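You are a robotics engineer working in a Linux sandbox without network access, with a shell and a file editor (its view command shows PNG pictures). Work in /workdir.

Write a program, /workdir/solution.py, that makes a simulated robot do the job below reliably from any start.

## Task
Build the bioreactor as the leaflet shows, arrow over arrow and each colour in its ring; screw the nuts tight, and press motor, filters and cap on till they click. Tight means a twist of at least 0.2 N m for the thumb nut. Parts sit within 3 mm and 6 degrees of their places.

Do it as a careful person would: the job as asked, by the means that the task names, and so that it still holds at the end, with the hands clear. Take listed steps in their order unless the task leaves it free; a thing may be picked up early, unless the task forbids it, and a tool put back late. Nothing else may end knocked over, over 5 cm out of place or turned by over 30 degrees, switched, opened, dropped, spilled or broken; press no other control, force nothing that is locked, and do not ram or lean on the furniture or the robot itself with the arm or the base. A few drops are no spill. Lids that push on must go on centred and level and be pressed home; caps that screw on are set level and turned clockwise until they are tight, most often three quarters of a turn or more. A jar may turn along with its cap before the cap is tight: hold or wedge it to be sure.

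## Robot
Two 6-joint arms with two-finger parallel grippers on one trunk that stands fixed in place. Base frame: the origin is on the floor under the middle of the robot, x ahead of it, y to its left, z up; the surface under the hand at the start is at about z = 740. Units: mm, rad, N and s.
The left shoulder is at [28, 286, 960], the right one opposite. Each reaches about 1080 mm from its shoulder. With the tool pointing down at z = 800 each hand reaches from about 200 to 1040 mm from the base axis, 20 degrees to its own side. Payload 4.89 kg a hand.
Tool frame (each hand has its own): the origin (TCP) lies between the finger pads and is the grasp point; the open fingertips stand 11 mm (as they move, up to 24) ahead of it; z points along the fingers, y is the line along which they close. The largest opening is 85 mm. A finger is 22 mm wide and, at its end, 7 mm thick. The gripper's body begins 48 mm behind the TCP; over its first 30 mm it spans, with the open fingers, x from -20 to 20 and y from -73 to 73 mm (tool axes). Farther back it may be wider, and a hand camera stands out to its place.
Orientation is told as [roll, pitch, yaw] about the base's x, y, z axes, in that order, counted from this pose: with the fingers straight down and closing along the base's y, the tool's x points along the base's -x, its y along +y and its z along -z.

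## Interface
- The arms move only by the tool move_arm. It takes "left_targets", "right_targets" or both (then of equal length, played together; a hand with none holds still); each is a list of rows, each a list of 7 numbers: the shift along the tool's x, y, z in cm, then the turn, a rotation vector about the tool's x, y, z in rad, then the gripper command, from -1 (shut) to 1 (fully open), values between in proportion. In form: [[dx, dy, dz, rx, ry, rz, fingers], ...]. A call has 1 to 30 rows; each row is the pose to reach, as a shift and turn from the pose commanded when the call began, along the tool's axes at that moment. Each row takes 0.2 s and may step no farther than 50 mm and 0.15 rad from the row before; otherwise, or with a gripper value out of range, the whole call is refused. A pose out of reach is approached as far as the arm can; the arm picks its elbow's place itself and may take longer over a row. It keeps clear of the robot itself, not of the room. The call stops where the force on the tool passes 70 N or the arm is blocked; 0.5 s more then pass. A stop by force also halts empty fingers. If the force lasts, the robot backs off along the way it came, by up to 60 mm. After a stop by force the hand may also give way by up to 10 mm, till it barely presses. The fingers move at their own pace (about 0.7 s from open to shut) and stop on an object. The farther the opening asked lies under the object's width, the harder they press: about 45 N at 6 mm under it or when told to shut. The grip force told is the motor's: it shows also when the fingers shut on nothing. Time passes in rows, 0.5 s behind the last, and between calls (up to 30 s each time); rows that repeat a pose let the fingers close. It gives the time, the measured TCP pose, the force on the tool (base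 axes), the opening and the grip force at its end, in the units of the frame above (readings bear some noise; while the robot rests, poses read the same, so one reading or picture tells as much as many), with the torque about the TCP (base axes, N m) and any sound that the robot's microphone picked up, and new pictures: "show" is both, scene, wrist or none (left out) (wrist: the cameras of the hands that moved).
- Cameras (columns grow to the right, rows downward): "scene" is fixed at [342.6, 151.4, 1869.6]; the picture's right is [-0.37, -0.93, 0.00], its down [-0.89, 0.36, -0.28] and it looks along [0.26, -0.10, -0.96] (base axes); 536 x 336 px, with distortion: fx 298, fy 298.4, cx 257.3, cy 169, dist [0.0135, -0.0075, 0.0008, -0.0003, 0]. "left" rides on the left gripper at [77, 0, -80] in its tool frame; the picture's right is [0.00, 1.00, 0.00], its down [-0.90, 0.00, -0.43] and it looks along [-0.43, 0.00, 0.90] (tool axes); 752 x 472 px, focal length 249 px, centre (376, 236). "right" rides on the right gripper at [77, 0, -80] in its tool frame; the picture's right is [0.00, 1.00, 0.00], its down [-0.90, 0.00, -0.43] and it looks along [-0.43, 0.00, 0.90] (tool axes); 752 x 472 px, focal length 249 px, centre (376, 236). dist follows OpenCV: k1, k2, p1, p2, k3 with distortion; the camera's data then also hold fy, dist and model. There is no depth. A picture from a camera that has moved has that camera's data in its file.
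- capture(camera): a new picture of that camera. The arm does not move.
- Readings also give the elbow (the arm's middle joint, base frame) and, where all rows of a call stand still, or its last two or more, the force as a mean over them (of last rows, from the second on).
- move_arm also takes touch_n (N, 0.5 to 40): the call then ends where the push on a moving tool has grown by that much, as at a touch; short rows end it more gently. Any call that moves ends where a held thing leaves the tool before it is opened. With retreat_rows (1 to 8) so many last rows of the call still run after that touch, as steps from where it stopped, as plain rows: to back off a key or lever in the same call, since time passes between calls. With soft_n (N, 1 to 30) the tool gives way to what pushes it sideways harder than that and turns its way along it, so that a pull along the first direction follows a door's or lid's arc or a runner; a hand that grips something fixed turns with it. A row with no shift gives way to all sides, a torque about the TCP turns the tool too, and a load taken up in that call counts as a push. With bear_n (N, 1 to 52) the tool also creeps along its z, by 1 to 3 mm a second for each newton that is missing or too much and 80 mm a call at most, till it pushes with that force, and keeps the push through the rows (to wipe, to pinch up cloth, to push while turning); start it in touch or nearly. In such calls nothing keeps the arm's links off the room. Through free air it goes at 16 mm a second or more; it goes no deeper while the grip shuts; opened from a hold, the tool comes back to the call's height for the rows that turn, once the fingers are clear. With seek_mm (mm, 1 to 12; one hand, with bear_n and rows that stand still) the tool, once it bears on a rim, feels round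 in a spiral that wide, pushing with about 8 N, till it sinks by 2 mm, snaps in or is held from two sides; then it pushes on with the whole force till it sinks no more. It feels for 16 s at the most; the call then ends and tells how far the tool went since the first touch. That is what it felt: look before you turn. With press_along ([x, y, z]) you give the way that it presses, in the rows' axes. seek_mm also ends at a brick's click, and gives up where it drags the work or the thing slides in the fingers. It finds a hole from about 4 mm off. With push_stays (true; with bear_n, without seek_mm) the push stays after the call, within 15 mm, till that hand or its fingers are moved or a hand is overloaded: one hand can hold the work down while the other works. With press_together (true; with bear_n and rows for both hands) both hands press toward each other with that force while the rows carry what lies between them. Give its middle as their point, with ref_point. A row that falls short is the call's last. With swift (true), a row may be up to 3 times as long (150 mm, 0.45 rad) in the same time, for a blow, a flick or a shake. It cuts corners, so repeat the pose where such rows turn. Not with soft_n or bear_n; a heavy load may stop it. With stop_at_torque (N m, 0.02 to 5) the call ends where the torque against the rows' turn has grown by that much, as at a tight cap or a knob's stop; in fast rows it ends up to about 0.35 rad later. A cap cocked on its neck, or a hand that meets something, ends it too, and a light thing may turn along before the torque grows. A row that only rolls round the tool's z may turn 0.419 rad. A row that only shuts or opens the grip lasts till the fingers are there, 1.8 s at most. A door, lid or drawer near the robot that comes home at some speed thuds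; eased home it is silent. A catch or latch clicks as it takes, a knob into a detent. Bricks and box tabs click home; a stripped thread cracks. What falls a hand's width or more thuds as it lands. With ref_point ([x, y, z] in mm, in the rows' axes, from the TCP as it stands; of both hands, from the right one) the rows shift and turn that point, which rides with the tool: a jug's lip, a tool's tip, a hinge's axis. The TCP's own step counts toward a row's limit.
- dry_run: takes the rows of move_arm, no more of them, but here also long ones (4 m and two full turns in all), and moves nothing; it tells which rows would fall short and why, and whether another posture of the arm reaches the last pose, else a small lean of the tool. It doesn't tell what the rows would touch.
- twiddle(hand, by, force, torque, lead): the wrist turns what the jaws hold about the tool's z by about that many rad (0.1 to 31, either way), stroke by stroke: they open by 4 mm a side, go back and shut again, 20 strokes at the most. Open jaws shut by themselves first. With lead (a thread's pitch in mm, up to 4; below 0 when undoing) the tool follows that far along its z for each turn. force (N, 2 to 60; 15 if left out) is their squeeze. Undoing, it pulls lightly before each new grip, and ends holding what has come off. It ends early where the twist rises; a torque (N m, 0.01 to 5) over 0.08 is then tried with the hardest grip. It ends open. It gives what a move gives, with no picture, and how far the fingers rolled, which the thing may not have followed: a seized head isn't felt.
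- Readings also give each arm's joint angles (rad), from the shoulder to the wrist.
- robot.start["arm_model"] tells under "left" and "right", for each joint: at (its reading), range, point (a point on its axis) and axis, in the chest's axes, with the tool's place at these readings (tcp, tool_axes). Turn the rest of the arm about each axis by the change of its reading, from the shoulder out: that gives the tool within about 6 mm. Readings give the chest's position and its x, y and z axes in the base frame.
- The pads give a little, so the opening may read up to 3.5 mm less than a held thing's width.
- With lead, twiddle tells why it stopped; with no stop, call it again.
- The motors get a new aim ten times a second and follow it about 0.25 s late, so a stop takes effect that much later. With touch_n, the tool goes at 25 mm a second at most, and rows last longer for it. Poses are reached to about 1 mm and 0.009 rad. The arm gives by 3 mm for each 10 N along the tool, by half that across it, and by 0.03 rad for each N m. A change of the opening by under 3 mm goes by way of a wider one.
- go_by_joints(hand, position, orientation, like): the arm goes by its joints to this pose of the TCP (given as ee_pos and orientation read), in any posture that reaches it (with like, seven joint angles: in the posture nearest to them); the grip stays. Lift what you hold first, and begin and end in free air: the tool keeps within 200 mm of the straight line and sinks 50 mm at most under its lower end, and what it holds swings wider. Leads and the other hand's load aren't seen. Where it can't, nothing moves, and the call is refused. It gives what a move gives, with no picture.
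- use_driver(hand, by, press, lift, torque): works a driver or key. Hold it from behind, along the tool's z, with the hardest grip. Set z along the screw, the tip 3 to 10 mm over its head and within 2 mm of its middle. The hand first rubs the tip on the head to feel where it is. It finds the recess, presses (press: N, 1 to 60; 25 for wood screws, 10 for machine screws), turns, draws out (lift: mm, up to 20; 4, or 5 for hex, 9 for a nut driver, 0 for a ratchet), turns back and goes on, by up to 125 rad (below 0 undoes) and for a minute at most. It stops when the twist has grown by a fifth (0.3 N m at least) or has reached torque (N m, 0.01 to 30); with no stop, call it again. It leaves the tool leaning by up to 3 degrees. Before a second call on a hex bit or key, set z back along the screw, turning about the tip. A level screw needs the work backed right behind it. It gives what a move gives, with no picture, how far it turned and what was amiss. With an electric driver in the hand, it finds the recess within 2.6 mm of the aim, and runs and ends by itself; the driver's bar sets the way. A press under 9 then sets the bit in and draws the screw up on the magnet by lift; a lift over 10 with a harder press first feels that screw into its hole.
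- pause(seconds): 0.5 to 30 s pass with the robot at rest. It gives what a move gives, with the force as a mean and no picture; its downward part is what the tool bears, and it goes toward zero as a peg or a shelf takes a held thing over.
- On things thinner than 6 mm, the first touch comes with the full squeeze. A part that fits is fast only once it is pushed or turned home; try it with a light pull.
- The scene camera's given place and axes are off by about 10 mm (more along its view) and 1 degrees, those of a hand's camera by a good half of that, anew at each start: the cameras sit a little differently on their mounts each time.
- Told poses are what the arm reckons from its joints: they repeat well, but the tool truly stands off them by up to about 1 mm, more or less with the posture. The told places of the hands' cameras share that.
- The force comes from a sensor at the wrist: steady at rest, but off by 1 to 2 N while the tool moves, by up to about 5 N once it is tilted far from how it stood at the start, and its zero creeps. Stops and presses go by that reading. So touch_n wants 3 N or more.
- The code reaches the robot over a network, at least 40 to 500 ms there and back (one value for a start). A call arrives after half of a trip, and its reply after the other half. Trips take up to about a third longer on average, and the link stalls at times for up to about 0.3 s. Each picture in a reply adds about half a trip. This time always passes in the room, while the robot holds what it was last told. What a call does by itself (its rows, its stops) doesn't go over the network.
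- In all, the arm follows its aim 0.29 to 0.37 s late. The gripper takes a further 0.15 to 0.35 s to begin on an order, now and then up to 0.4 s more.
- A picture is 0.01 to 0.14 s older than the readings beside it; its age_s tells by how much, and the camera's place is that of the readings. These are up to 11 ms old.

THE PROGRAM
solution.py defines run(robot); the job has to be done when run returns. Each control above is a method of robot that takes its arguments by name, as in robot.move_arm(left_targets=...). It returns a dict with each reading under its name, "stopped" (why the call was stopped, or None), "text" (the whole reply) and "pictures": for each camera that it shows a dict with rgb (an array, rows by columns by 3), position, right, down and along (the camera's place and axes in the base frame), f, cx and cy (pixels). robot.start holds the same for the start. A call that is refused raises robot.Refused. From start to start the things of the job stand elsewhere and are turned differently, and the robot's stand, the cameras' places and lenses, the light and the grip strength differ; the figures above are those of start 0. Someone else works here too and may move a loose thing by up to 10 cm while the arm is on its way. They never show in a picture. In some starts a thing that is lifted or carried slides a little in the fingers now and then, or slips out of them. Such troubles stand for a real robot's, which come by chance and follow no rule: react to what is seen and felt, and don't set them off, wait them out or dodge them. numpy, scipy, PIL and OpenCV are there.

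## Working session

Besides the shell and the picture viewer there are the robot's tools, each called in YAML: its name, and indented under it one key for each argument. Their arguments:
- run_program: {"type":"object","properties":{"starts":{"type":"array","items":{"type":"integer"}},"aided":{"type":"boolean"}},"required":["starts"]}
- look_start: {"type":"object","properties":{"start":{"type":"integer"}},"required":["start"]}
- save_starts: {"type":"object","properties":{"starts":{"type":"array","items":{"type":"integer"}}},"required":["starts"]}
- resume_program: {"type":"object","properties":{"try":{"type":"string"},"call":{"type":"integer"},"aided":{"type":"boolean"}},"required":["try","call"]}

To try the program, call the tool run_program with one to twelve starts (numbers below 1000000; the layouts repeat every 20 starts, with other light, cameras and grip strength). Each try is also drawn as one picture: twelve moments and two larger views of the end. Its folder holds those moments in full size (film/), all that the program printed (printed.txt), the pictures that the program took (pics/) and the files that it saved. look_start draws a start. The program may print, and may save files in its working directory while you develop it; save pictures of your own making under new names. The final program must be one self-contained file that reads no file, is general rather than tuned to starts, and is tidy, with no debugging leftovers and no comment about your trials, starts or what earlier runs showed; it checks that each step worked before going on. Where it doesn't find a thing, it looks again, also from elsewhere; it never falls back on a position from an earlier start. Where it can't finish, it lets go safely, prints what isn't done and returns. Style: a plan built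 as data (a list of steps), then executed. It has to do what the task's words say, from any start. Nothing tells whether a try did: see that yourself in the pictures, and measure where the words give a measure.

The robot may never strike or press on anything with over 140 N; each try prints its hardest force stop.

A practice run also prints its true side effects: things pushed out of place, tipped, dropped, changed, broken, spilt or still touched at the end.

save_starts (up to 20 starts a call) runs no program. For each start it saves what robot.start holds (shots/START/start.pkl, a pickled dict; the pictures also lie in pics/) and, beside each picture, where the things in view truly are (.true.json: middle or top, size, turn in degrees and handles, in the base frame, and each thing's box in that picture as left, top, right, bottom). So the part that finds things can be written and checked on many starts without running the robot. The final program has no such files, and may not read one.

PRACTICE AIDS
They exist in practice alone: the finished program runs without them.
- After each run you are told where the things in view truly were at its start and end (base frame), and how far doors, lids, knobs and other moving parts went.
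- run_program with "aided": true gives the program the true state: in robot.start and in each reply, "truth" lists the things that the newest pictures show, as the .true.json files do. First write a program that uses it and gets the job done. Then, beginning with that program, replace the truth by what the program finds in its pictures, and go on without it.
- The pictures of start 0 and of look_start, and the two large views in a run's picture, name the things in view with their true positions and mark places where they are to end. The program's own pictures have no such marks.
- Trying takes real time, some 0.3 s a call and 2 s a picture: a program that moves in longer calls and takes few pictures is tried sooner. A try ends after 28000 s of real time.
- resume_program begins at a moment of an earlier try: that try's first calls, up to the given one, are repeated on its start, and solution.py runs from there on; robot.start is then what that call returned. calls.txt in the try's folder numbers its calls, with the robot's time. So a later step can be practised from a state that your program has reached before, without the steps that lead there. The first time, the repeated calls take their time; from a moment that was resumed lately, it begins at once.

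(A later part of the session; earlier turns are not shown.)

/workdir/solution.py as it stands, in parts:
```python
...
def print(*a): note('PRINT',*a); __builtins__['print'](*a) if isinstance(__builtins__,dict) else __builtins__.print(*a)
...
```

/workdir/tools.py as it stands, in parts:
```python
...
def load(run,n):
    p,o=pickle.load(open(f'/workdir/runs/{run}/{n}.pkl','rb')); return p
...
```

```bash
cd /workdir && ./lg 013_start1 "step nut" | cut -c1-250 | grep -v "refit\|in hand" | head -110
```

```text
 >> step nut 1 left 4.3 pitch 0
#51 l P n=15 [7.85,16.74,12.77,-0.05,0.18,-0.74,-0.08] -> t=178.5 p=[849.8,211.0,812.8] o=[0.0,0.001,0.004] F=[0.1,0.5,0.6] Tz=-0.01 w=39.1 g=0.0
#52 l P touch_n=5 n=10 [0.01,-0.05,4.38,0,0,0,-0.08] -> t=181.4 p=[849.7,210.8,768.7] o=[0.0,0.002,-0.005] F=[0.0,0.2,0.8] Tz=0.0 w=39.1 g=0.0
#53 l n=1 [0,0,0,0,0,0,-1.0] -> t=183.0 p=[849.8,210.8,768.9] o=[0.0,0.002,-0.005] F=[0.2,0.1,0.2] Tz=0.0 w=26.7 g=30.7
#54 l n=3 [0,0,-2.5,0,0,0,-1.0] -> t=184.4 p=[849.6,210.7,793.5] o=[0.0,0.002,-0.005] F=[0.2,0.4,-0.4] Tz=-0.02 w=26.7 g=31.2
#55 l P n=13 [-0.06,-16.2,-12.78,0,0,0.31,-1.0] -> t=187.9 p=[849.5,47.9,922.0] o=[0.0,-0.002,-0.314] F=[-0.2,0.3,0.0] Tz=0.0 w=26.7 g=30.8
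#56 l P n=2 [0,0.09,0.95,0,0,0.01,-1.0] -> t=189.6 p=[849.8,49.1,912.1] o=[0.0,-0.002,-0.321] F=[0.2,0.6,0.6] Tz=0.0 w=26.7 g=30.9
#57 l touch_n=5 n=11 [0.06,-0.03,1.6,0,0,0,-1.0] -> t=192.7 p=[849.3,49.7,899.6] o=[0.004,0.007,-0.321] F=[0.0,0.7,-0.5] Tz=0.0 w=26.7 g=30.8 STOP=9 touch
 >> lowered [ 0.15 0.74 -0. ]
#58 l n=1 [0,0,0,0,0,0,-0.43] -> t=194.4 p=[849.2,49.6,899.5] o=[0.005,0.005,-0.323] F=[2.3,2.0,-0.5] Tz=-0.03 w=26.7 g=7.7
#59 l stop_at_torque=0.12 bear_n=3 n=7 [0,0,0,0,0,2.8,-0.43] -> t=197.0 p=[848.0,49.9,898.7] o=[-0.009,-0.01,-3.124] F=[-4.3,4.1,1.1] Tz=0.01 w=26.7 g=7.9
#60 l n=1 [0,0,0,0,0,0,-0.18] -> t=198.8 p=[848.0,49.9,898.6] o=[-0.009,-0.011,-3.128] F=[0.4,0.1,-0.2] Tz=-0.01 w=35.7 g=0.1
#61 l n=15 [0,0,0.06,0,0,-5.4,-0.18] -> t=202.7 p=[849.3,49.6,897.2] o=[0.0,-0.009,2.282] F=[0.4,0.6,0.2] Tz=-0.02 w=35.7 g=0.0
#62 l n=1 [0,0,0,0,0,0,-0.43] -> t=204.4 p=[849.2,49.4,897.3] o=[0.0,-0.007,2.28] F=[0.2,-0.3,-0.2] Tz=0.0 w=26.7 g=6.0
#63 l stop_at_torque=0.12 bear_n=3 n=13 [0,0,0,0,0,5.2,-0.43] -> t=208.3 p=[848.0,49.9,895.8] o=[-0.007,-0.002,-2.925] F=[-3.5,2.1,3.0] Tz=0.02 w=26.7 g=6.3
#64 l n=1 [0,0,0,0,0,0,-0.18] -> t=210.1 p=[848.0,49.9,895.8] o=[-0.009,0.0,-2.929] F=[0.0,0.3,0.4] Tz=-0.02 w=35.1 g=0.1
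#65 l n=15 [0,0,-0.22,0,0,-5.5,-0.18] -> t=214.0 p=[848.8,49.0,896.6] o=[-0.003,-0.007,2.581] F=[-0.3,0.3,0.3] Tz=-0.01 w=35.1 g=0.0
#66 l n=1 [0,0,0,0,0,0,-0.43] -> t=215.5 p=[849.5,49.5,896.5] o=[-0.003,-0.007,2.579] F=[1.5,2.4,0.3] Tz=-0.04 w=26.4 g=6.0
#67 l stop_at_torque=0.12 n=15 [0,0,0,0,0,5.7,-0.43] -> t=219.5 p=[849.2,49.8,895.7] o=[-0.005,-0.01,-3.124] F=[-2.3,2.4,0.5] Tz=0.01 w=26.1 g=4.2
#68 l n=1 [0,0,0,0,0,0,-0.18] -> t=220.9 p=[849.7,49.3,896.6] o=[-0.002,-0.009,-3.121] F=[0.0,0.4,0.4] Tz=-0.02 w=34.8 g=0.1
#69 l n=16 [-0.05,-0.05,-0.14,0,0,-5.7,-0.18] -> t=225.0 p=[848.4,49.5,898.5] o=[0.0,-0.007,2.583] F=[0.1,-0.1,0.4] Tz=-0.02 w=34.8 g=0.0
#70 l n=1 [0,0,0,0,0,0,-0.43] -> t=226.5 p=[848.6,49.9,898.6] o=[-0.002,-0.007,2.581] F=[1.4,2.0,0.7] Tz=-0.01 w=26.4 g=6.7
#71 l stop_at_torque=0.12 n=15 [0,0,0,0,0,5.7,-0.43] -> t=230.4 p=[848.7,49.9,897.6] o=[-0.007,-0.007,-3.12] F=[-0.2,0.4,0.2] Tz=-0.02 w=26.4 g=6.4
#72 l n=1 [0,0,0,0,0,0,-0.18] -> t=231.8 p=[848.7,49.9,897.6] o=[-0.007,-0.007,-3.12] F=[0.1,0.4,0.4] Tz=0.0 w=34.8 g=0.2
#73 l n=16 [0,0,-0.04,0,0,-5.7,-0.18] -> t=235.9 p=[848.7,49.8,898.2] o=[0.0,-0.008,2.578] F=[0.1,0.3,0.2] Tz=-0.02 w=35.1 g=0.1
#74 l n=1 [0,0,0,0,0,0,-0.43] -> t=237.4 p=[848.7,49.7,898.6] o=[-0.002,-0.008,2.578] F=[0.1,0.1,0.1] Tz=-0.01 w=26.7 g=7.3
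#75 l stop_at_torque=0.12 n=15 [0,0,0,0,0,5.7,-0.43] -> t=241.3 p=[848.7,49.9,897.9] o=[-0.005,-0.005,-3.121] F=[0.3,0.4,0.3] Tz=-0.04 w=26.7 g=7.3
#76 l n=1 [0,0,0,0,0,0,-0.18] -> t=242.6 p=[848.7,49.8,897.9] o=[-0.005,-0.005,-3.121] F=[0.1,0.3,0.2] Tz=-0.01 w=35.1 g=0.0
#77 l n=16 [0,-0.01,-0.01,0,0,-5.7,-0.18] -> t=246.7 p=[848.5,49.6,898.5] o=[-0.002,-0.007,2.583] F=[0.3,0.1,0.2] Tz=-0.02 w=35.1 g=0.0
#78 l n=1 [0,0,0,0,0,0,-0.43] -> t=248.2 p=[848.6,49.8,898.6] o=[-0.004,-0.007,2.581] F=[0.4,0.9,0.0] Tz=-0.01 w=26.7 g=5.7
#79 l stop_at_torque=0.12 n=15 [0,0,0,0,0,5.7,-0.43] -> t=252.9 p=[848.6,49.8,897.8] o=[-0.009,-0.005,-3.12] F=[-0.4,0.6,-1.7] Tz=-0.04 w=26.7 g=6.1
#80 l n=1 [0,0,0,0,0,0,-0.18] -> t=255.2 p=[848.6,49.8,898.3] o=[-0.009,-0.005,-3.12] F=[0.1,0.3,0.3] Tz=-0.02 w=35.7 g=0.0
#81 l n=5 [0,0,0.03,0,0,-1.39,-0.18] -> t=257.1 p=[848.7,49.8,898.1] o=[-0.007,0.003,-1.728] F=[0.0,0.5,0.5] Tz=-0.01 w=35.7 g=0.0
#82 l n=1 [0,0,0,0,0,0,-0.43] -> t=258.5 p=[848.5,49.8,898.1] o=[-0.007,0.003,-1.73] F=[-0.5,0.9,0.0] Tz=-0.01 w=26.7 g=5.8
#83 l stop_at_torque=0.12 n=3 [0,0,0,0,0,1.19,-0.43] -> t=259.9 p=[848.5,49.8,897.9] o=[-0.009,-0.005,-2.92] F=[0.3,-0.1,0.1] Tz=-0.04 w=26.7 g=6.4
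 >> run down 31.999737277125917
#84 l n=1 [0,0,0,0,0,0,-0.22] -> t=261.3 p=[848.5,49.8,897.9] o=[-0.009,-0.005,-2.92] F=[0.1,0.4,0.4] Tz=-0.02 w=33.6 g=0.1
#85 l P n=6 [-0.03,-0.05,-5.5,0,0,0,-0.22] -> t=263.3 p=[848.5,49.9,953.2] o=[-0.009,-0.005,-2.92] F=[0.4,-0.1,0.0] Tz=-0.02 w=33.6 g=0.1
 >> STATE 85 nut 2 cpu 30 wall 400
 >> step nut 2 left 2.8 pitch 0
#86 l n=21 [-28.59,-21.39,0.34,-0.01,-0.01,-2.72,-0.08] -> t=269.3 p=[522.1,195.8,952.3] o=[-0.004,-0.002,-0.201] F=[0.8,0.8,0.1] Tz=-0.02 w=39.7 g=0.0
#87 l P n=7 [0.35,0.08,14.07,0,0,-0.03,-0.08] -> t=271.5 p=[519.7,196.9,811.9] o=[-0.003,-0.001,-0.173] F=[0.3,0.1,0.3] Tz=-0.02 w=39.7 g=0.1
#88 l P touch_n=5 n=9 [0.08,0.01,4.29,0,0,0,-0.08] -> t=274.2 p=[518.7,197.2,768.9] o=[-0.003,-0.001,-0.173] F=[0.4,0.3,0.4] Tz=-0.02 w=39.7 g=0.0
#89 l n=1 [0,0,0,0,0,0,-1.0] -> t=275.8 p=[518.7,197.3,768.8] o=[-0.003,-0.001,-0.173] F=[0.6,0.7,0.4] Tz=-0.02 w=26.1 g=31.3
#90 l n=3 [0,-0.01,-2.5,0,0,0,-1.0] -> t=277.2 p=[518.9,196.6,793.7] o=[-0.003,0.0,-0.173] F=[-0.2,0.1,-0.2] Tz=-0.03 w=26.1 g=30.8
#91 l P n=15 [-22.69,-5.44,-12.79,0,0,0.49,-1.0] -> t=281.1 p=[732.5,103.8,921.7] o=[-0.002,0.0,-0.663] F=[0.2,0.5,0.1] Tz=-0.01 w=26.1 g=30.5
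#92 l P n=2 [-0.1,0.11,0.89,0,0,0,-1.0] -> t=282.8 p=[734.1,103.9,912.6] o=[-0.002,-0.002,-0.663] F=[-0.5,-0.1,0.4] Tz=-0.02 w=26.1 g=30.6
#93 l touch_n=5 n=11 [0.03,-0.07,1.6,0,0,-0.01,-1.0] -> t=285.6 p=[733.2,103.0,905.4] o=[-0.002,0.0,-0.654] F=[0.1,0.3,0.5] Tz=-0.01 w=26.1 g=30.8 STOP=8 touch
 >> lowered [-0.29 -0.48 5.61]
#94 l bear_n=8 seek_mm=3 n=1 [0,0,0,0,0,0,-1.0] -> t=289.2 p=[732.8,104.7,899.9] o=[-0.003,0.0,-0.656] F=[0.3,0.6,1.9] Tz=-0.01 w=26.1 g=30.7 STOP=1 it sank and bears again, or is held from two sides ['the left tool went since the first touch: [-0.4,
 >> sought [-0.69 1.22 0.11]
#95 l n=1 [0,0,0,0,0,0,-0.43] -> t=290.9 p=[732.8,104.7,899.9] o=[-0.002,0.0,-0.655] F=[0.1,0.9,0.7] Tz=0.0 w=26.1 g=5.0
#96 l stop_at_torque=0.12 bear_n=3 n=7 [0,0,0,0,0,2.5,-0.43] -> t=293.4 p=[732.6,104.5,899.1] o=[-0.002,0.002,3.124] F=[0.3,0.9,3.3] Tz=0.01 w=26.1 g=4.7
#97 l n=1 [0,0,0,0,0,0,-0.18] -> t=294.8 p=[732.4,104.7,898.0] o=[-0.002,0.002,3.124] F=[0.3,0.4,0.7] Tz=0.0 w=34.8 g=0.0
#98 l n=16 [0.02,0.02,0.01,0,0,-5.7,-0.18] -> t=298.9 p=[732.2,104.5,898.1] o=[0.005,-0.002,2.54] F=[0.5,0.3,0.4] Tz=-0.02 w=34.8 g=0.0
#99 l n=1 [0,0,0,0,0,0,-0.43] -> t=300.4 p=[732.6,104.8,898.2] o=[0.007,-0.002,2.547] F=[0.4,0.3,0.3] Tz=0.01 w=26.4 g=6.7
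#100 l stop_at_torque=0.12 bear_n=3 n=14 [0,0,0,0,0,5.5,-0.43] -> t=304.5 p=[732.8,104.7,897.3] o=[0.004,0.0,-2.962] F=[0.1,0.1,3.2] Tz=0.01 w=26.4 g=6.5
#101 l n=1 [0,0,0,0,0,0,-0.18] -> t=305.7 p=[732.5,104.6,896.2] o=[0.003,0.0,-2.955] F=[0.3,0.5,1.1] Tz=-0.01 w=35.1 g=0.0
#102 l n=15 [0.03,0,-0.18,0,0,-5.6,-0.18] -> t=309.6 p=[733.5,104.2,897.7] o=[0.004,0.0,2.649] F=[-0.1,-0.1,0.0] Tz=-0.03 w=35.1 g=0.0
#103 l n=1 [0,0,0,0,0,0,-0.43] -> t=311.1 p=[733.5,104.2,897.8] o=[0.003,0.0,2.646] F=[0.3,0.2,0.2] Tz=-0.01 w=26.7 g=7.5
#104 l stop_at_torque=0.12 n=15 [0,0,0,0,0,5.8,-0.43] -> t=315.9 p=[733.3,104.7,897.1] o=[-0.002,-0.002,3.13] F=[0.4,0.3,-2.5] Tz=-0.04 w=26.7 g=7.6
#105 l n=1 [0,0,0,0,0,0,-0.18] -> t=317.9 p=[733.1,104.4,897.9] o=[-0.002,-0.002,3.13] F=[0.6,0.5,0.5] Tz=-0.01 w=35.7 g=0.0
#106 l n=16 [0.02,-0.03,-0.01,0,0,-5.8,-0.18] -> t=322.1 p=[733.5,104.9,898.2] o=[0.0,0.0,2.646] F=[0.6,0.6,0.1] Tz=-0.02 w=35.7 g=0.1
#107 l n=1 [0,0,0,0,0,0,-0.43] -> t=323.6 p=[733.2,104.3,898.2] o=[0.003,0.0,2.642] F=[-1.1,-1.6,0.0] Tz=-0.02 w=26.7 g=6.3
#108 l stop_at_torque=0.12 n=15 [0,0,0,0,0,5.8,-0.43] -> t=327.6 p=[732.9,104.6,897.4] o=[0.003,-0.002,3.121] F=[-2.3,-3.0,0.3] Tz=0.02 w=26.7 g=6.7
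#109 l n=1 [0,0,0,0,0,0,-0.18] -> t=328.8 p=[733.2,104.7,898.2] o=[0.004,-0.002,3.129] F=[-0.1,0.2,0.5] Tz=-0.01 w=35.7 g=0.1
#110 l n=16 [-0.03,0.01,0.02,0,0,-5.8,-0.18] -> t=332.9 p=[733.1,104.5,897.7] o=[0.0,0.0,2.648] F=[0.5,0.0,0.4] Tz=-0.02 w=35.7 g=0.0
#111 l n=1 [0,0,0,0,0,0,-0.43] -> t=334.4 p=[733.0,104.3,897.7] o=[0.002,0.0,2.644] F=[0.1,-0.7,-0.1] Tz=-0.02 w=26.7 g=6.2
#112 l stop_at_torque=0.12 n=15 [0,0,0,0,0,5.8,-0.43] -> t=339.2 p=[733.1,104.6,897.1] o=[0.001,-0.003,3.128] F=[0.2,0.1,-1.2] Tz=-0.06 w=26.7 g=5.7
#113 l n=1 [0,0,0,0,0,0,-0.18] -> t=341.4 p=[732.8,104.6,898.0] o=[0.001,-0.003,3.128] F=[0.5,0.2,0.2] Tz=-0.02 w=35.7 g=0.1
#114 l n=16 [0.03,0,0,0,0,-5.8,-0.18] -> t=345.6 p=[733.2,104.4,897.5] o=[0.003,0.0,2.648] F=[-0.2,0.2,0.0] Tz=-0.02 w=35.7 g=0.1
#115 l n=1 [0,0,0,0,0,0,-0.43] -> t=346.9 p=[733.2,104.3,897.5] o=[0.003,0.0,2.644] F=[0.1,0.3,0.1] Tz=-0.02 w=26.7 g=5.6
#116 l stop_at_torque=0.12 n=15 [0,0,0,0,0,5.8,-0.43] -> t=351.6 p=[733.1,104.4,897.2] o=[0.002,0.0,3.128] F=[0.0,0.1,-2.0] Tz=-0.03 w=26.7 g=5.8
#117 l n=1 [0,0,0,0,0,0,-0.18] -> t=353.7 p=[733.2,104.5,898.1] o=[0.002,0.0,3.128] F=[0.4,0.0,0.1] Tz=-0.01 w=35.7 g=0.0
#118 l n=4 [-0.01,0.01,0.01,0,0,-0.99,-0.18] -> t=355.4 p=[733.2,104.5,898.2] o=[0.002,0.0,-2.162] F=[0.1,-0.1,0.0] Tz=-0.02 w=35.7 g=0.1
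#119 l n=1 [0,0,0,0,0,0,-0.43] -> t=356.8 p=[732.9,104.7,898.2] o=[0.0,0.0,-2.166] F=[-0.9,1.4,0.4] Tz=-0.01 w=26.7 g=6.9
#120 l stop_at_torque=0.12 n=2 [0,0,0,0,0,0.79,-0.43] -> t=358.0 p=[733.0,104.5,898.1] o=[-0.004,-0.004,-2.953] F=[-2.7,2.3,0.4] Tz=0.0 w=26.7 g=7.1
 >> run down 31.998211112550422
#121 l n=1 [0,0,0,0,0,0,-0.22] -> t=359.2 p=[733.0,104.5,898.1] o=[0.003,0.002,-2.953] F=[0.1,0.3,0.6] Tz=-0.02 w=33.6 g=0.1
#122 l P n=6 [0.01,0.02,-5.5,0,0,0,-0.22] -> t=361.2 p=[733.2,104.7,953.0] o=[0.003,0.002,-2.951] F=[0.4,0.3,-0.3] Tz=-0.02 w=33.6 g=0.1
 >> STATE 122 nut 3 cpu 34 wall 677
 >> step nut 3 right 3.6 pitch 0
#125 r P n=24 [-8.75,59.53,25.01,0.01,0,-1.05,-0.08] -> t=375.6 p=[628.6,11.9,812.1] o=[0.0,0.004,0.874] F=[0.2,-0.2,0.4] Tz=-0.01 w=39.1 g=0.0
 >> PRINT nut 3: the nut 3 is not where it was
#126 r n=1 [0,0,0,0,0,0,-0.08] -> t=376.8 p=[628.5,11.9,811.9] o=[0.0,0.004,0.874] F=[0.3,0.1,0.4] Tz=0.0 w=39.1 g=0.0
#127 r P n=6 [0.02,0,-5.5,0,0,0,-0.08] -> t=378.8 p=[628.7,11.8,867.1] o=[-0.002,0.004,0.874] F=[-0.2,0.5,-0.2] Tz=-0.02 w=39.1 g=0.0
 >> STATE 127 survey cpu 35 wall 691
 >> confirm nut 3 0.01 [-0.1 -0.1 -0. ]
 >> locate nut 3 [(0.15), (0.93)] [628.7 71.3 740. ] 0
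 >> STATE 140 nut 3 cpu 38 wall 735
 >> step nut 3 right 3.6 pitch 0
#142 r P n=25 [-7.7,65.46,24.63,0,0,-0.7,-0.08] -> t=436.1 p=[629.6,70.8,812.1] o=[0.002,-0.002,0.52] F=[0.2,0.2,-0.1] Tz=0.0 w=39.1 g=0.0
#143 r P touch_n=5 n=9 [0.07,0.02,4.31,0,0,0,-0.08] -> t=438.9 p=[628.7,70.3,768.9] o=[-0.007,-0.004,0.529] F=[-0.1,0.2,0.3] Tz=0.02 w=39.1 g=0.1
#144 r touch_n=5 n=1 [-0.11,0.07,-0.01,-0.01,0,0.01,-0.08] -> t=440.0 p=[629.8,71.6,769.2] o=[0.002,-0.002,0.52] F=[0.0,-0.2,-0.1] Tz=-0.01 w=39.1 g=0.0
#145 r n=1 [0,0,0,0,0,0,-1.0] -> t=441.5 p=[629.8,71.7,769.3] o=[-0.002,0.007,0.52] F=[-0.3,0.1,0.2] Tz=0.0 w=26.7 g=30.7
#146 r n=3 [0.02,0,-2.5,0,0,0,-1.0] -> t=442.9 p=[629.4,71.4,793.9] o=[-0.002,0.007,0.52] F=[-0.1,0.3,-0.8] Tz=-0.01 w=26.7 g=30.6
#147 r P n=13 [-5.22,-12.78,-12.83,0,-0.01,-0.22,-1.0] -> t=446.4 p=[738.7,-13.3,922.4] o=[0.007,-0.007,0.736] F=[0.2,0.2,0.2] Tz=0.0 w=26.7 g=31.0
#148 r P n=2 [-0.1,-0.12,0.93,0,0.01,-0.01,-1.0] -> t=448.1 p=[740.7,-13.2,912.8] o=[-0.003,0.002,0.747] F=[-0.7,-0.2,0.2] Tz=0.0 w=26.7 g=30.7
#149 r touch_n=5 n=11 [0.08,0,1.6,0,0,0.01,-1.0] -> t=450.9 p=[739.6,-13.4,905.3] o=[0.007,-0.005,0.747] F=[-0.6,0.1,0.6] Tz=-0.01 w=26.7 g=30.8 STOP=8 touch
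 >> lowered [-0.53 0.34 5.11]
#150 r bear_n=8 seek_mm=3 n=1 [0,0,0,0,0,0,-1.0] -> t=453.8 p=[738.7,-13.2,900.2] o=[0.014,-0.002,0.743] F=[-0.7,0.9,1.4] Tz=0.0 w=26.7 g=30.6 STOP=1 it sank and bears again, or is held from two sides ['the right tool went since the first touch: [-0.
 >> sought [-1.43 0.54 0.01]
#151 r n=1 [0,0,0,0,0,0,-0.43] -> t=455.5 p=[738.7,-13.2,900.1] o=[0.014,-0.002,0.743] F=[0.2,0.2,0.6] Tz=-0.01 w=26.7 g=5.7
#152 r stop_at_torque=0.12 bear_n=3 n=8 [0,0,0,0,0,3.2,-0.43] -> t=458.2 p=[738.1,-14.1,898.2] o=[-0.016,0.0,-2.461] F=[-2.4,-2.3,2.2] Tz=0.02 w=26.1 g=4.0
#153 r n=1 [0,0,0,0,0,0,-0.18] -> t=460.1 p=[738.1,-14.1,898.2] o=[-0.016,0.0,-2.464] F=[0.4,0.0,0.3] Tz=-0.01 w=34.8 g=0.1
#154 r n=14 [0,0,0,0,0,-5.0,-0.18] -> t=463.8 p=[738.9,-13.9,897.9] o=[-0.002,-0.016,2.543] F=[0.3,0.4,-0.2] Tz=-0.01 w=34.8 g=0.1
#155 r n=1 [0,0,0,0,0,0,-0.43] -> t=465.3 p=[738.7,-14.3,898.1] o=[0.0,-0.016,2.541] F=[-1.3,-2.2,0.0] Tz=-0.01 w=26.7 g=8.0
#156 r stop_at_torque=0.12 bear_n=3 n=12 [0,0,0,0,0,4.8,-0.43] -> t=468.9 p=[738.2,-13.7,896.7] o=[-0.014,-0.002,-2.257] F=[-3.8,-3.7,2.5] Tz=0.02 w=26.7 g=8.0
#157 r n=1 [0,0,0,0,0,0,-0.18] -> t=470.8 p=[738.2,-13.8,896.7] o=[-0.014,0.0,-2.257] F=[0.0,-0.1,0.2] Tz=0.0 w=35.7 g=0.1
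#158 r n=15 [0.01,-0.01,-0.15,0,0,-5.5,-0.18] -> t=474.7 p=[739.0,-13.2,896.7] o=[-0.013,-0.009,-3.037] F=[-0.4,0.0,-0.1] Tz=-0.01 w=35.7 g=0.1Traceback (most recent call last):
  File "<stdin>", line 11, in <module>
BrokenPipeError: [Errno 32] Broken pipe
```

```bash
cd /workdir && ./lg 013_start1 "STATE" 2>/dev/null | awk '/nuts/{f=1} f' | cut -c1-220 | grep -v "refit\|in hand" | head -70
```

```text
 >> STATE 178 nuts cpu 42 wall 1075
#179 r touch_n=5 n=7 [-0.12,-0.04,5.48,0,0,0.01,-0.18] -> t=530.4 p=[737.3,-13.6,898.2] o=[-0.016,0.0,-2.369] F=[0.0,0.1,0.6] Tz=0.0 w=35.1 g=0.2
#180 r n=1 [0,0,0,0,0,0,-0.18] -> t=531.4 p=[737.3,-13.7,898.3] o=[-0.016,0.0,-2.369] F=[-0.2,0.1,0.5] Tz=-0.01 w=35.1 g=0.1
#181 r n=15 [0.01,-0.01,0.01,0,0,-5.6,-0.18] -> t=535.3 p=[736.9,-13.3,898.2] o=[-0.012,-0.01,-3.047] F=[0.3,0.5,-0.1] Tz=-0.01 w=35.1 g=0.0
#182 r n=1 [0,0,0,0,0,0,-0.43] -> t=536.8 p=[737.0,-13.9,898.1] o=[-0.01,-0.01,-3.049] F=[0.4,-1.2,0.2] Tz=0.0 w=26.4 g=5.6
#183 r stop_at_torque=0.12 bear_n=3 n=29 [0,0,0,0,0,5.7,-0.43] -> t=544.3 p=[737.6,-14.1,896.0] o=[-0.01,0.002,-2.472] F=[2.4,-1.4,1.6] Tz=0.05 w=26.4 g=6.1
#184 r n=1 [0,0,0,0,0,0,-0.18] -> t=545.7 p=[737.0,-13.5,895.0] o=[-0.014,0.0,-2.466] F=[-0.1,0.1,0.0] Tz=0.01 w=35.1 g=0.0
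#185 r n=16 [0.01,0.08,-0.32,0,0,-5.7,-0.18] -> t=549.8 p=[737.7,-14.4,897.8] o=[-0.014,-0.009,-3.049] F=[-0.4,0.4,0.4] Tz=0.0 w=35.1 g=0.0
#186 r n=1 [0,0,0,0,0,0,-0.43] -> t=551.1 p=[737.6,-13.9,897.9] o=[-0.016,-0.009,-3.051] F=[-0.4,2.3,0.4] Tz=0.0 w=26.7 g=6.4
#187 r stop_at_torque=0.12 bear_n=3 n=29 [0,0,0,0,0,5.7,-0.43] -> t=561.3 p=[738.0,-14.3,889.1] o=[-0.007,0.009,-1.752] F=[-1.2,0.0,0.0] Tz=-0.08 w=26.7 g=6.1 STOP=26 the torque grew by the amount asked
#188 r n=1 [0,0,0,0,0,0,-0.18] -> t=562.7 p=[738.0,-14.3,889.1] o=[-0.007,0.009,-1.751] F=[-0.6,0.2,0.1] Tz=-0.01 w=35.1 g=0.1
#189 r n=14 [0.01,-0.01,-0.91,0,0,-5.0,-0.18] -> t=566.4 p=[738.3,-13.8,898.0] o=[-0.01,-0.004,-3.033] F=[-0.3,0.2,0.3] Tz=-0.01 w=35.1 g=0.1
#190 r n=1 [0,0,0,0,0,0,-0.55] -> t=568.6 p=[738.3,-13.6,898.0] o=[-0.011,-0.004,-3.032] F=[-0.7,0.6,-0.3] Tz=-0.01 w=26.4 g=18.5
#191 r stop_at_torque=0.35 n=29 [0,0,0,0,0,1.16,-0.55] -> t=575.3 p=[738.3,-13.8,897.8] o=[0.0,-0.012,2.099] F=[-0.8,0.3,-0.4] Tz=0.25 w=26.4 g=18.8
#192 r stop_at_torque=0.35 n=29 [0,0,0,0,0,1.16,-0.55] -> t=582.2 p=[737.8,-14.0,897.6] o=[0.005,-0.009,0.934] F=[0.2,-0.4,-0.3] Tz=0.2 w=26.4 g=18.3
#193 r stop_at_torque=0.35 n=29 [0,0,0,0,0,1.16,-0.55] -> t=589.8 p=[737.9,-13.6,897.6] o=[0.007,0.005,-0.222] F=[-0.8,0.0,0.1] Tz=0.25 w=26.4 g=19.4
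#194 r stop_at_torque=0.35 n=29 [0,0,0,0,0,1.16,-0.55] -> t=597.4 p=[738.0,-13.3,897.5] o=[0.0,0.01,-1.382] F=[0.1,0.3,0.1] Tz=0.13 w=26.7 g=20.0
#195 r n=1 [0,0,0,0,0,0,-0.18] -> t=599.6 p=[738.1,-13.3,898.5] o=[0.0,0.01,-1.393] F=[0.0,0.1,0.2] Tz=0.0 w=34.8 g=0.2
#196 r n=8 [0,-0.01,0.03,0,0,-2.47,-0.18] -> t=602.1 p=[737.8,-13.4,897.8] o=[0.012,-0.007,1.077] F=[0.1,0.1,-0.1] Tz=-0.01 w=34.8 g=0.1
#197 r n=1 [0,0,0,0,0,0,-0.55] -> t=604.2 p=[738.2,-13.7,897.8] o=[0.011,-0.007,1.075] F=[-1.2,0.1,1.0] Tz=0.0 w=26.7 g=21.0
#198 r stop_at_torque=0.35 n=29 [0,0,0,0,0,1.16,-0.55] -> t=612.9 p=[737.9,-13.7,897.7] o=[0.009,0.004,-0.079] F=[-0.3,0.2,-0.3] Tz=0.12 w=26.7 g=21.2
#199 r stop_at_torque=0.35 n=29 [0,0,0,0,0,1.16,-0.55] -> t=621.2 p=[738.2,-13.7,897.5] o=[0.0,0.016,-1.244] F=[-0.5,1.1,-0.2] Tz=0.06 w=26.4 g=20.5
#200 r stop_at_torque=0.35 n=27 [0,0,0,0,0,1.05,-0.55] -> t=629.1 p=[738.0,-13.8,897.3] o=[-0.007,0.009,-2.285] F=[0.9,-0.4,-0.1] Tz=0.09 w=26.7 g=21.0
 >> tightened nut 3 10.691800702364947 7.995029010089348 False
#201 r n=1 [0,0,0,0,0,0,-0.22] -> t=630.8 p=[738.0,-13.8,897.3] o=[-0.007,0.009,-2.295] F=[-0.5,-0.1,-0.2] Tz=0.0 w=32.8 g=0.0
#202 r P n=6 [0.05,-0.04,-5.5,0,0,0,-0.22] -> t=632.8 p=[738.0,-13.9,952.2] o=[-0.007,0.007,-2.295] F=[-0.5,0.0,-0.5] Tz=-0.01 w=32.8 g=0.1
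#204 l n=21 [-25.94,-49.05,-0.2,0.01,0,2.73,-0.18] -> t=643.8 p=[777.4,119.7,1059.8] o=[-0.007,-0.004,-2.566] F=[0.0,0.2,-0.1] Tz=-0.03 w=35.7 g=0.1
#205 l P n=10 [2.21,9.85,13.59,0,0,0.36,-0.18] -> t=646.6 p=[849.3,50.2,922.5] o=[-0.009,-0.002,-2.92] F=[-0.3,-0.1,0.0] Tz=-0.01 w=35.7 g=0.1
#206 l touch_n=5 n=4 [-0.12,0.02,2.45,0,0,0,-0.18] -> t=648.5 p=[847.9,49.9,898.6] o=[-0.009,-0.002,-2.92] F=[0.0,0.4,0.5] Tz=-0.01 w=35.7 g=0.1
#207 l n=1 [0,0,0,0,0,0,-0.18] -> t=649.5 p=[848.0,49.9,898.7] o=[-0.009,-0.002,-2.92] F=[-0.4,0.1,0.4] Tz=-0.02 w=35.7 g=0.0
#208 l n=15 [-0.01,0,0.06,0,0,-5.5,-0.18] -> t=653.4 p=[847.9,49.8,898.6] o=[0.0,-0.016,2.585] F=[-0.2,0.1,-0.4] Tz=-0.02 w=35.7 g=0.0
#209 l n=1 [0,0,0,0,0,0,-0.43] -> t=655.0 p=[848.2,50.2,898.6] o=[0.0,-0.016,2.581] F=[0.9,1.6,-0.1] Tz=-0.01 w=26.4 g=5.7
#210 l stop_at_torque=0.12 bear_n=3 n=29 [0,0,0,0,0,5.7,-0.43] -> t=664.9 p=[847.8,50.0,889.4] o=[-0.007,-0.005,-3.121] F=[-0.1,0.3,2.2] Tz=0.0 w=26.7 g=5.5
#211 l n=1 [0,0,0,0,0,0,-0.18] -> t=666.3 p=[847.9,49.9,888.8] o=[-0.007,-0.005,-3.121] F=[0.0,0.1,0.0] Tz=-0.03 w=35.1 g=0.1
#212 l n=16 [-0.01,-0.02,-0.93,0,0,-5.7,-0.18] -> t=670.4 p=[848.0,49.8,897.7] o=[-0.002,-0.014,2.583] F=[-0.6,0.4,-0.4] Tz=-0.04 w=35.1 g=0.1
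#213 l n=1 [0,0,0,0,0,0,-0.43] -> t=672.0 p=[848.1,49.9,897.9] o=[-0.004,-0.014,2.579] F=[0.1,1.1,0.2] Tz=0.01 w=26.7 g=6.5
#214 l stop_at_torque=0.12 bear_n=3 n=29 [0,0,0,0,0,5.7,-0.43] -> t=682.7 p=[848.3,49.9,889.2] o=[-0.005,-0.002,-3.122] F=[2.1,-1.1,3.3] Tz=0.04 w=26.4 g=4.9
#215 l n=1 [0,0,0,0,0,0,-0.18] -> t=684.5 p=[848.3,49.9,889.2] o=[-0.005,-0.002,-3.122] F=[0.0,0.3,-0.2] Tz=-0.03 w=34.8 g=0.0
#216 l n=16 [0,0,-0.89,0,0,-5.7,-0.18] -> t=688.6 p=[848.3,49.9,897.0] o=[-0.003,-0.012,2.585] F=[0.0,0.2,0.1] Tz=-0.03 w=34.8 g=0.1
#217 l n=1 [0,0,0,0,0,0,-0.43] -> t=690.1 p=[848.2,50.0,896.0] o=[-0.003,-0.012,2.583] F=[0.0,-0.3,0.1] Tz=0.02 w=26.7 g=7.5
#218 l stop_at_torque=0.12 bear_n=3 n=29 [0,0,0,0,0,5.7,-0.43] -> t=693.2 p=[848.3,50.2,892.9] o=[0.005,-0.005,1.426] F=[-0.1,-1.8,0.6] Tz=-0.05 w=26.4 g=7.6 STOP=8 the torque grew by the amount asked
#219 l n=1 [0,0,0,0,0,0,-0.55] -> t=695.2 p=[848.3,50.3,892.9] o=[0.005,-0.005,1.428] F=[-1.3,0.2,0.3] Tz=0.04 w=26.4 g=18.3
#220 l stop_at_torque=0.35 n=29 [0,0,0,0,0,1.16,-0.55] -> t=703.1 p=[848.4,50.2,892.8] o=[0.003,0.002,0.27] F=[2.4,-3.1,0.5] Tz=0.17 w=26.7 g=19.9
#221 l stop_at_torque=0.35 n=29 [0,0,0,0,0,1.16,-0.55] -> t=710.8 p=[848.2,50.2,892.8] o=[-0.002,0.007,-0.897] F=[0.1,-1.2,0.1] Tz=0.11 w=26.7 g=18.8
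#222 l stop_at_torque=0.35 n=29 [0,0,0,0,0,1.16,-0.55] -> t=718.3 p=[848.3,50.2,892.8] o=[-0.005,0.005,-2.056] F=[0.0,-0.1,-0.6] Tz=0.04 w=26.4 g=17.7
#223 l n=1 [0,0,0,0,0,0,-0.18] -> t=719.7 p=[848.3,50.2,892.7] o=[-0.005,0.005,-2.057] F=[-0.1,-0.3,-0.2] Tz=-0.02 w=34.8 g=0.0
#224 l n=11 [0,0,-0.54,0,0,-3.62,-0.18] -> t=722.9 p=[848.4,50.9,898.6] o=[0.009,-0.007,1.558] F=[-0.4,0.2,-0.6] Tz=-0.02 w=34.8 g=0.2
#225 l n=1 [0,0,0,0,0,0,-0.55] -> t=725.0 p=[848.4,50.8,898.6] o=[0.009,-0.007,1.557] F=[0.6,0.1,0.1] Tz=-0.04 w=26.1 g=18.4
#226 l stop_at_torque=0.35 n=29 [0,0,0,0,0,1.16,-0.55] -> t=733.7 p=[848.4,50.1,898.6] o=[0.007,-0.002,0.405] F=[3.1,-2.5,0.0] Tz=0.24 w=26.4 g=19.0
#227 l stop_at_torque=0.35 n=29 [0,0,0,0,0,1.16,-0.55] -> t=740.5 p=[848.5,50.0,898.8] o=[-0.002,0.007,-0.757] F=[-2.1,-3.1,0.7] Tz=0.2 w=26.7 g=19.6
#228 l stop_at_torque=0.35 n=29 [0,0,0,0,0,1.16,-0.55] -> t=747.3 p=[848.6,50.9,898.7] o=[-0.005,0.002,-1.92] F=[-0.7,0.2,0.6] Tz=0.12 w=26.7 g=20.1
#229 l stop_at_torque=0.35 n=26 [0,0,0,0,0,1.04,-0.55] -> t=755.0 p=[848.6,49.9,898.9] o=[-0.003,0.0,-2.953] F=[2.5,-3.3,0.2] Tz=0.13 w=26.7 g=20.2
 >> tightened nut 1 12.561288177708004 7.993008117096447 False
#230 l n=1 [0,0,0,0,0,0,-0.22] -> t=756.4 p=[848.3,50.1,898.6] o=[-0.01,-0.005,-2.963] F=[-0.1,-0.1,0.5] Tz=-0.02 w=32.8 g=0.0
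#231 l P n=6 [-0.03,-0.05,-5.5,0,0,0,-0.22] -> t=758.4 p=[848.6,50.7,953.8] o=[-0.01,-0.005,-2.963] F=[0.3,0.1,-0.3] Tz=-0.03 w=32.8 g=0.0
#232 l P n=8 [-10.46,-7.38,3.19,-0.01,0,0,-0.18] -> t=761.5 p=[732.1,104.5,922.6] o=[-0.004,0.002,-2.953] F=[0.4,0.0,-0.2] Tz=-0.02 w=35.7 g=0.1
#233 l touch_n=5 n=4 [0.1,-0.04,2.45,0,-0.01,0.01,-0.18] -> t=763.5 p=[732.4,104.9,897.6] o=[0.0,-0.007,-2.962] F=[0.1,0.3,0.7] Tz=-0.02 w=35.7 g=0.1
#234 l n=1 [0,0,0,0,0,0,-0.18] -> t=764.5 p=[732.5,104.9,897.8] o=[0.002,-0.007,-2.962] F=[-0.1,-0.1,0.6] Tz=-0.02 w=35.7 g=0.0
#235 l n=15 [-0.01,0,-0.02,0,0,-5.6,-0.18] -> t=768.4 p=[732.8,104.6,898.4] o=[0.0,-0.005,2.642] F=[0.1,-0.1,-0.4] Tz=-0.03 w=35.7 g=0.1
#236 l n=1 [0,0,0,0,0,0,-0.43] -> t=769.9 p=[732.8,104.6,898.4] o=[0.009,-0.007,2.639] F=[0.5,-0.7,0.1] Tz=-0.04 w=26.7 g=6.1
#237 l stop_at_torque=0.12 bear_n=3 n=29 [0,0,0,0,0,5.8,-0.43] -> t=776.7 p=[732.7,104.5,895.3] o=[0.0,-0.009,3.121] F=[1.2,0.2,2.1] Tz=-0.04 w=26.7 g=6.2
#238 l n=1 [0,0,0,0,0,0,-0.18] -> t=777.9 p=[732.7,104.4,894.2] o=[0.0,-0.009,3.121] F=[0.1,-0.3,0.7] Tz=-0.02 w=35.7 g=0.0
#239 l n=16 [0,-0.01,-0.38,0,0,-5.8,-0.18] -> t=782.0 p=[733.1,105.2,898.5] o=[0.005,-0.009,2.64] F=[-0.4,-0.4,0.0] Tz=-0.02 w=35.7 g=0.0
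#240 l n=1 [0,0,0,0,0,0,-0.43] -> t=783.6 p=[732.3,104.7,898.4] o=[0.005,-0.009,2.637] F=[-0.8,-2.3,-0.2] Tz=-0.02 w=26.7 g=5.6
#241 l stop_at_torque=0.12 bear_n=3 n=29 [0,0,0,0,0,5.8,-0.43] -> t=794.3 p=[733.6,105.0,888.8] o=[0.0,-0.004,-2.684] F=[1.8,-0.1,-0.2] Tz=-0.02 w=26.7 g=4.9 STOP=28 the torque grew by the amount asked
#242 l n=1 [0,0,0,0,0,0,-0.18] -> t=795.9 p=[733.6,105.0,888.8] o=[0.0,-0.004,-2.684] F=[0.0,-0.1,0.2] Tz=-0.02 w=35.1 g=0.1
#243 l n=15 [0,0,-0.92,0,0,-5.3,-0.18] -> t=799.8 p=[733.6,104.8,897.8] o=[0.002,-0.002,2.621] F=[0.3,-0.1,0.6] Tz=-0.02 w=35.1 g=0.1
#244 l n=1 [0,0,0,0,0,0,-0.55] -> t=801.4 p=[733.2,104.3,898.0] o=[0.004,-0.004,2.62] F=[-1.3,-2.5,-0.1] Tz=-0.01 w=26.7 g=24.4
#245 l stop_at_torque=0.35 n=29 [0,0,0,0,0,1.16,-0.55] -> t=810.1 p=[732.9,104.8,897.7] o=[0.002,0.0,1.463] F=[-2.6,-0.7,1.1] Tz=0.19 w=26.7 g=19.3
#246 l stop_at_torque=0.35 n=29 [0,0,0,0,0,1.16,-0.55] -> t=818.2 p=[734.1,104.9,897.5] o=[-0.004,0.004,0.309] F=[-0.8,-0.1,0.8] Tz=0.17 w=26.7 g=19.6
```

```bash
cd /workdir && grep -l twiddle runs/*/calls.log; for r in $(grep -l twiddle runs/*/calls.log); do echo $r; grep -B1 -A2 twiddle $r | cut -c1-420 | head -40; done
```

```text
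runs/008_start0/calls.log
runs/008_start0/calls.log
#56 capture left {'camera': 'left'}
#57 twiddle left {'hand': 'left', 'by': 12, 'force': 15, 'torque': 0.3, 'lead': 1.0} -> t=148.4 p=[663.4, 20.4, 899.4] o=[-0.007, 0.0, -2.569] F=[-1.2, 0.0, -0.1] T=[0.01, -0.17, -0.01] w=40.5 g=0.1 STOP=None ['fingers rolled: 12.008', 'strokes: 5']
   >> [-0.81  0.4   4.4 ]
#58 capture left {'camera': 'left'}
#59 twiddle left {'hand': 'left', 'by': 12, 'force': 15, 'torque': 0.3, 'lead': 1.0} -> t=200.8 p=[663.3, 20.3, 898.7] o=[0.007, 0.007, -2.002] F=[-0.1, -0.4, -0.4] T=[0.06, 0.0, -0.01] w=40.5 g=0.0 STOP=None ['fingers rolled: 12.008', 'strokes: 5']
   >> [-0.91  0.3   3.7 ]
#60 capture left {'camera': 'left'}
#61 twiddle left {'hand': 'left', 'by': 12, 'force': 15, 'torque': 0.3, 'lead': 1.0} -> t=252.5 p=[662.9, 20.0, 897.3] o=[0.019, 0.005, -1.435] F=[0.1, 0.1, 0.4] T=[-0.01, 0.02, -0.01] w=40.0 g=0.0 STOP=None ['fingers rolled: 12.008', 'strokes: 5']
   >> [-1.31 -0.    2.3 ]
#62 capture left {'camera': 'left'}
```

```bash
cd /workdir && for r in 010_start0 011_start0 012_start0; do echo == $r; grep -n "stop_at_torque" runs/$r/calls.log | grep -v "stop_at_torque=0.12.*n=1[0-9] " | sed 's/press_along=\[[^]]*\]//' | cut -c1-260 | tail -22; done; python3 -c "
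import pickle
s=pickle.load(open('shots/0/start.pkl','rb'))
print(s['arm_model']['left']['range'], s['arm_model']['left']['at'])
for n in range(20):
    s=pickle.load(open(f'shots/{n}/start.pkl','rb')); print(n,s['left_ee_pos'],end='; ')
"; ls -la --time-style=full-iso runs/013_start*/calls.txt runs/013_start*/solution.py runs/006_start*/calls.txt; nproc
```

```text
== 010_start0
== 011_start0
76:#102 l stop_at_torque=0.1 bear_n=3 n=8 [0,0,0,0,0,2.9,-0.44] -> t=325.8 p=[610.0,-27.9,895.3] o=[-0.007,-0.002,2.894] F=[0.0,0.0,4.2] T=[-0.01,-0.05,0.01] w=25.9 g=12.2
80:#106 l stop_at_torque=0.1 bear_n=3 n=15 [0,0,0,0,0,5.8,-0.44] -> t=336.9 p=[609.5,-27.9,893.2] o=[-0.007,-0.007,2.886] F=[0.1,0.0,3.1] T=[0.04,-0.09,0.0] w=25.9 g=12.4
84:#110 l stop_at_torque=0.1 bear_n=3 n=15 [0,0,0,0,0,5.8,-0.44] -> t=347.7 p=[609.3,-28.6,891.2] o=[-0.009,-0.002,2.888] F=[1.2,-0.6,2.5] T=[-0.07,0.04,-0.01] w=25.9 g=11.7
== 012_start0
127:#138 r stop_at_torque=0.1 bear_n=3 n=8 [0,0,0,0,0,3.05,-0.42] -> t=446.2 p=[662.7,20.6,899.2] o=[-0.002,0.0,-2.491] F=[4.2,2.0,2.1] T=[0.14,0.01,0.08] w=26.5 g=7.1
131:#142 r stop_at_torque=0.1 bear_n=3 n=15 [0,0,0,0,0,5.75,-0.42] -> t=461.8 p=[662.0,20.2,895.8] o=[-0.002,0.0,-2.442] F=[0.4,-0.9,3.9] T=[0.05,-0.04,0.04] w=25.9 g=9.3
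135:#146 r stop_at_torque=0.1 bear_n=3 n=15 [0,0,0,0,0,5.85,-0.42] -> t=474.6 p=[662.4,20.2,896.7] o=[-0.004,0.0,-2.486] F=[0.2,-0.8,1.1] T=[0.07,0.08,0.04] w=25.9 g=11.6
139:#150 r stop_at_torque=0.1 bear_n=3 n=15 [0,0,0,0,0,5.75,-0.42] -> t=488.2 p=[662.3,20.3,896.8] o=[-0.002,0.002,-2.438] F=[0.4,-0.1,3.4] T=[-0.03,0.05,0.04] w=25.9 g=11.5
143:#154 r stop_at_torque=0.1 bear_n=3 n=15 [0,0,0,0,0,5.85,-0.42] -> t=501.2 p=[662.3,20.4,896.3] o=[-0.005,0.002,-2.491] F=[0.7,-0.5,3.4] T=[0.03,0.11,0.05] w=25.9 g=11.2
147:#158 r stop_at_torque=0.1 bear_n=3 n=15 [0,0,0,0,0,5.75,-0.42] -> t=514.2 p=[662.5,20.6,897.0] o=[-0.003,-0.005,-2.433] F=[0.1,-0.5,3.2] T=[0.13,0.04,0.04] w=25.9 g=11.1
151:#162 r stop_at_torque=0.1 bear_n=3 n=15 [0,0,0,0,0,5.85,-0.42] -> t=526.3 p=[662.6,20.4,897.3] o=[-0.005,0.0,-2.485] F=[0.7,-0.3,3.2] T=[0.03,0.12,0.08] w=25.9 g=11.4
155:#166 r stop_at_torque=0.1 bear_n=3 n=15 [0,0,0,0,0,5.75,-0.42] -> t=534.6 p=[662.9,20.8,897.8] o=[0.001,-0.005,2.499] F=[0.6,-0.3,1.0] T=[0.03,0.12,-0.04] w=25.9 g=11.5 STOP=stopped in row 3 (right hand): the torque grew by the amount asked
160:#170 r stop_at_torque=0.3 n=27 [0,0,0,0,0,0.8,-1.0] -> t=544.7 p=[662.8,20.8,897.9] o=[0.0,-0.005,2.505] F=[0.6,-0.6,0.6] T=[0.05,0.08,0.09] w=26.7 g=44.9
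164:#174 r stop_at_torque=0.3 n=27 [0,0,0,0,0,0.8,-1.0] -> t=555.0 p=[662.7,20.8,897.8] o=[-0.002,-0.005,2.508] F=[0.9,0.0,0.2] T=[0.0,0.15,0.14] w=25.9 g=44.6
[[-2.96706, 2.96706], [-1.65806, 1.95477], [0.0, 0.0], [0.03491, 2.86234], [-1.15192, 4.76475], [-2.96706, 2.96706], [-3.05433, 3.05433]] [0.23318, 0.0918, 0.0, 1.71915, 1.81183, 1.57027, 0.23283]
0 [534.7, 169.4, 1048.1]; 1 [517.5, 214.8, 1132.4]; 2 [553.3, 89.2, 1030.2]; 3 [550.8, 104.3, 1134.8]; 4 [571.8, 186.5, 1112.6]; 5 [553.3, 88.4, 1090.7]; 6 [547.8, 119.7, 1069.9]; 7 [538.7, 154.1, 1117.9]; 8 [533.1, 172.9, 1128.1]; 9 [641.4, 368.5, 1054.3]; 10 [557.5, 57.4, 1047.6]; 11 [568.4, 203.3, 1114.8]; 12 [548.1, 116.4, 1029.2]; 13 [473.6, 25.8, 1135.2]; 14 [651.7, 315.9, 1040.0]; 15 [578.3, 285.4, 1121.8]; 16 [569.9, 181.2, 1136.2]; 17 [545.7, 128.6, 1137.6]; 18 [631.6, 208.2, 1050.9]; 19 [501.4, 250.8, 1110.2]; -rw-r--r-- 1 agent agent   105 1970-01-01 00:00:00.000000000 +0000 runs/006_start0/calls.txt
-rw-r--r-- 1 agent agent   105 1970-01-01 00:00:00.000000000 +0000 runs/006_start1/calls.txt
-rw-r--r-- 1 agent agent   106 1970-01-01 00:00:00.000000000 +0000 runs/006_start2/calls.txt
-rw-r--r-- 1 agent agent   105 1970-01-01 00:00:00.000000000 +0000 runs/006_start3/calls.txt
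-rw-r--r-- 1 agent agent   105 1970-01-01 00:00:00.000000000 +0000 runs/006_start4/calls.txt
-rw-r--r-- 1 agent agent   105 1970-01-01 00:00:00.000000000 +0000 runs/006_start5/calls.txt
-rw-r--r-- 1 agent agent   106 1970-01-01 00:00:00.000000000 +0000 runs/006_start6/calls.txt
-rw-r--r-- 1 agent agent   105 1970-01-01 00:00:00.000000000 +0000 runs/006_start7/calls.txt
-rw-r--r-- 1 agent agent   105 1970-01-01 00:00:00.000000000 +0000 runs/006_start8/calls.txt
-rw-r--r-- 1 agent agent   105 1970-01-01 00:00:00.000000000 +0000 runs/006_start9/calls.txt
-rw-r--r-- 1 agent agent 14889 1970-01-01 00:00:00.000000000 +0000 runs/013_start1/calls.txt
-rw-r--r-- 1 agent agent 72551 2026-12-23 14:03:10.846449062 +0000 runs/013_start1/solution.py
-rw-r--r-- 1 agent agent  3668 1970-01-01 00:00:00.000000000 +0000 runs/013_start2/calls.txt
-rw-r--r-- 1 agent agent 72551 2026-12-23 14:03:12.482387984 +0000 runs/013_start2/solution.py
-rw-r--r-- 1 agent agent  3709 1970-01-01 00:00:00.000000000 +0000 runs/013_start5/calls.txt
-rw-r--r-- 1 agent agent 72551 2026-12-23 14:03:12.607827127 +0000 runs/013_start5/solution.py
2
```

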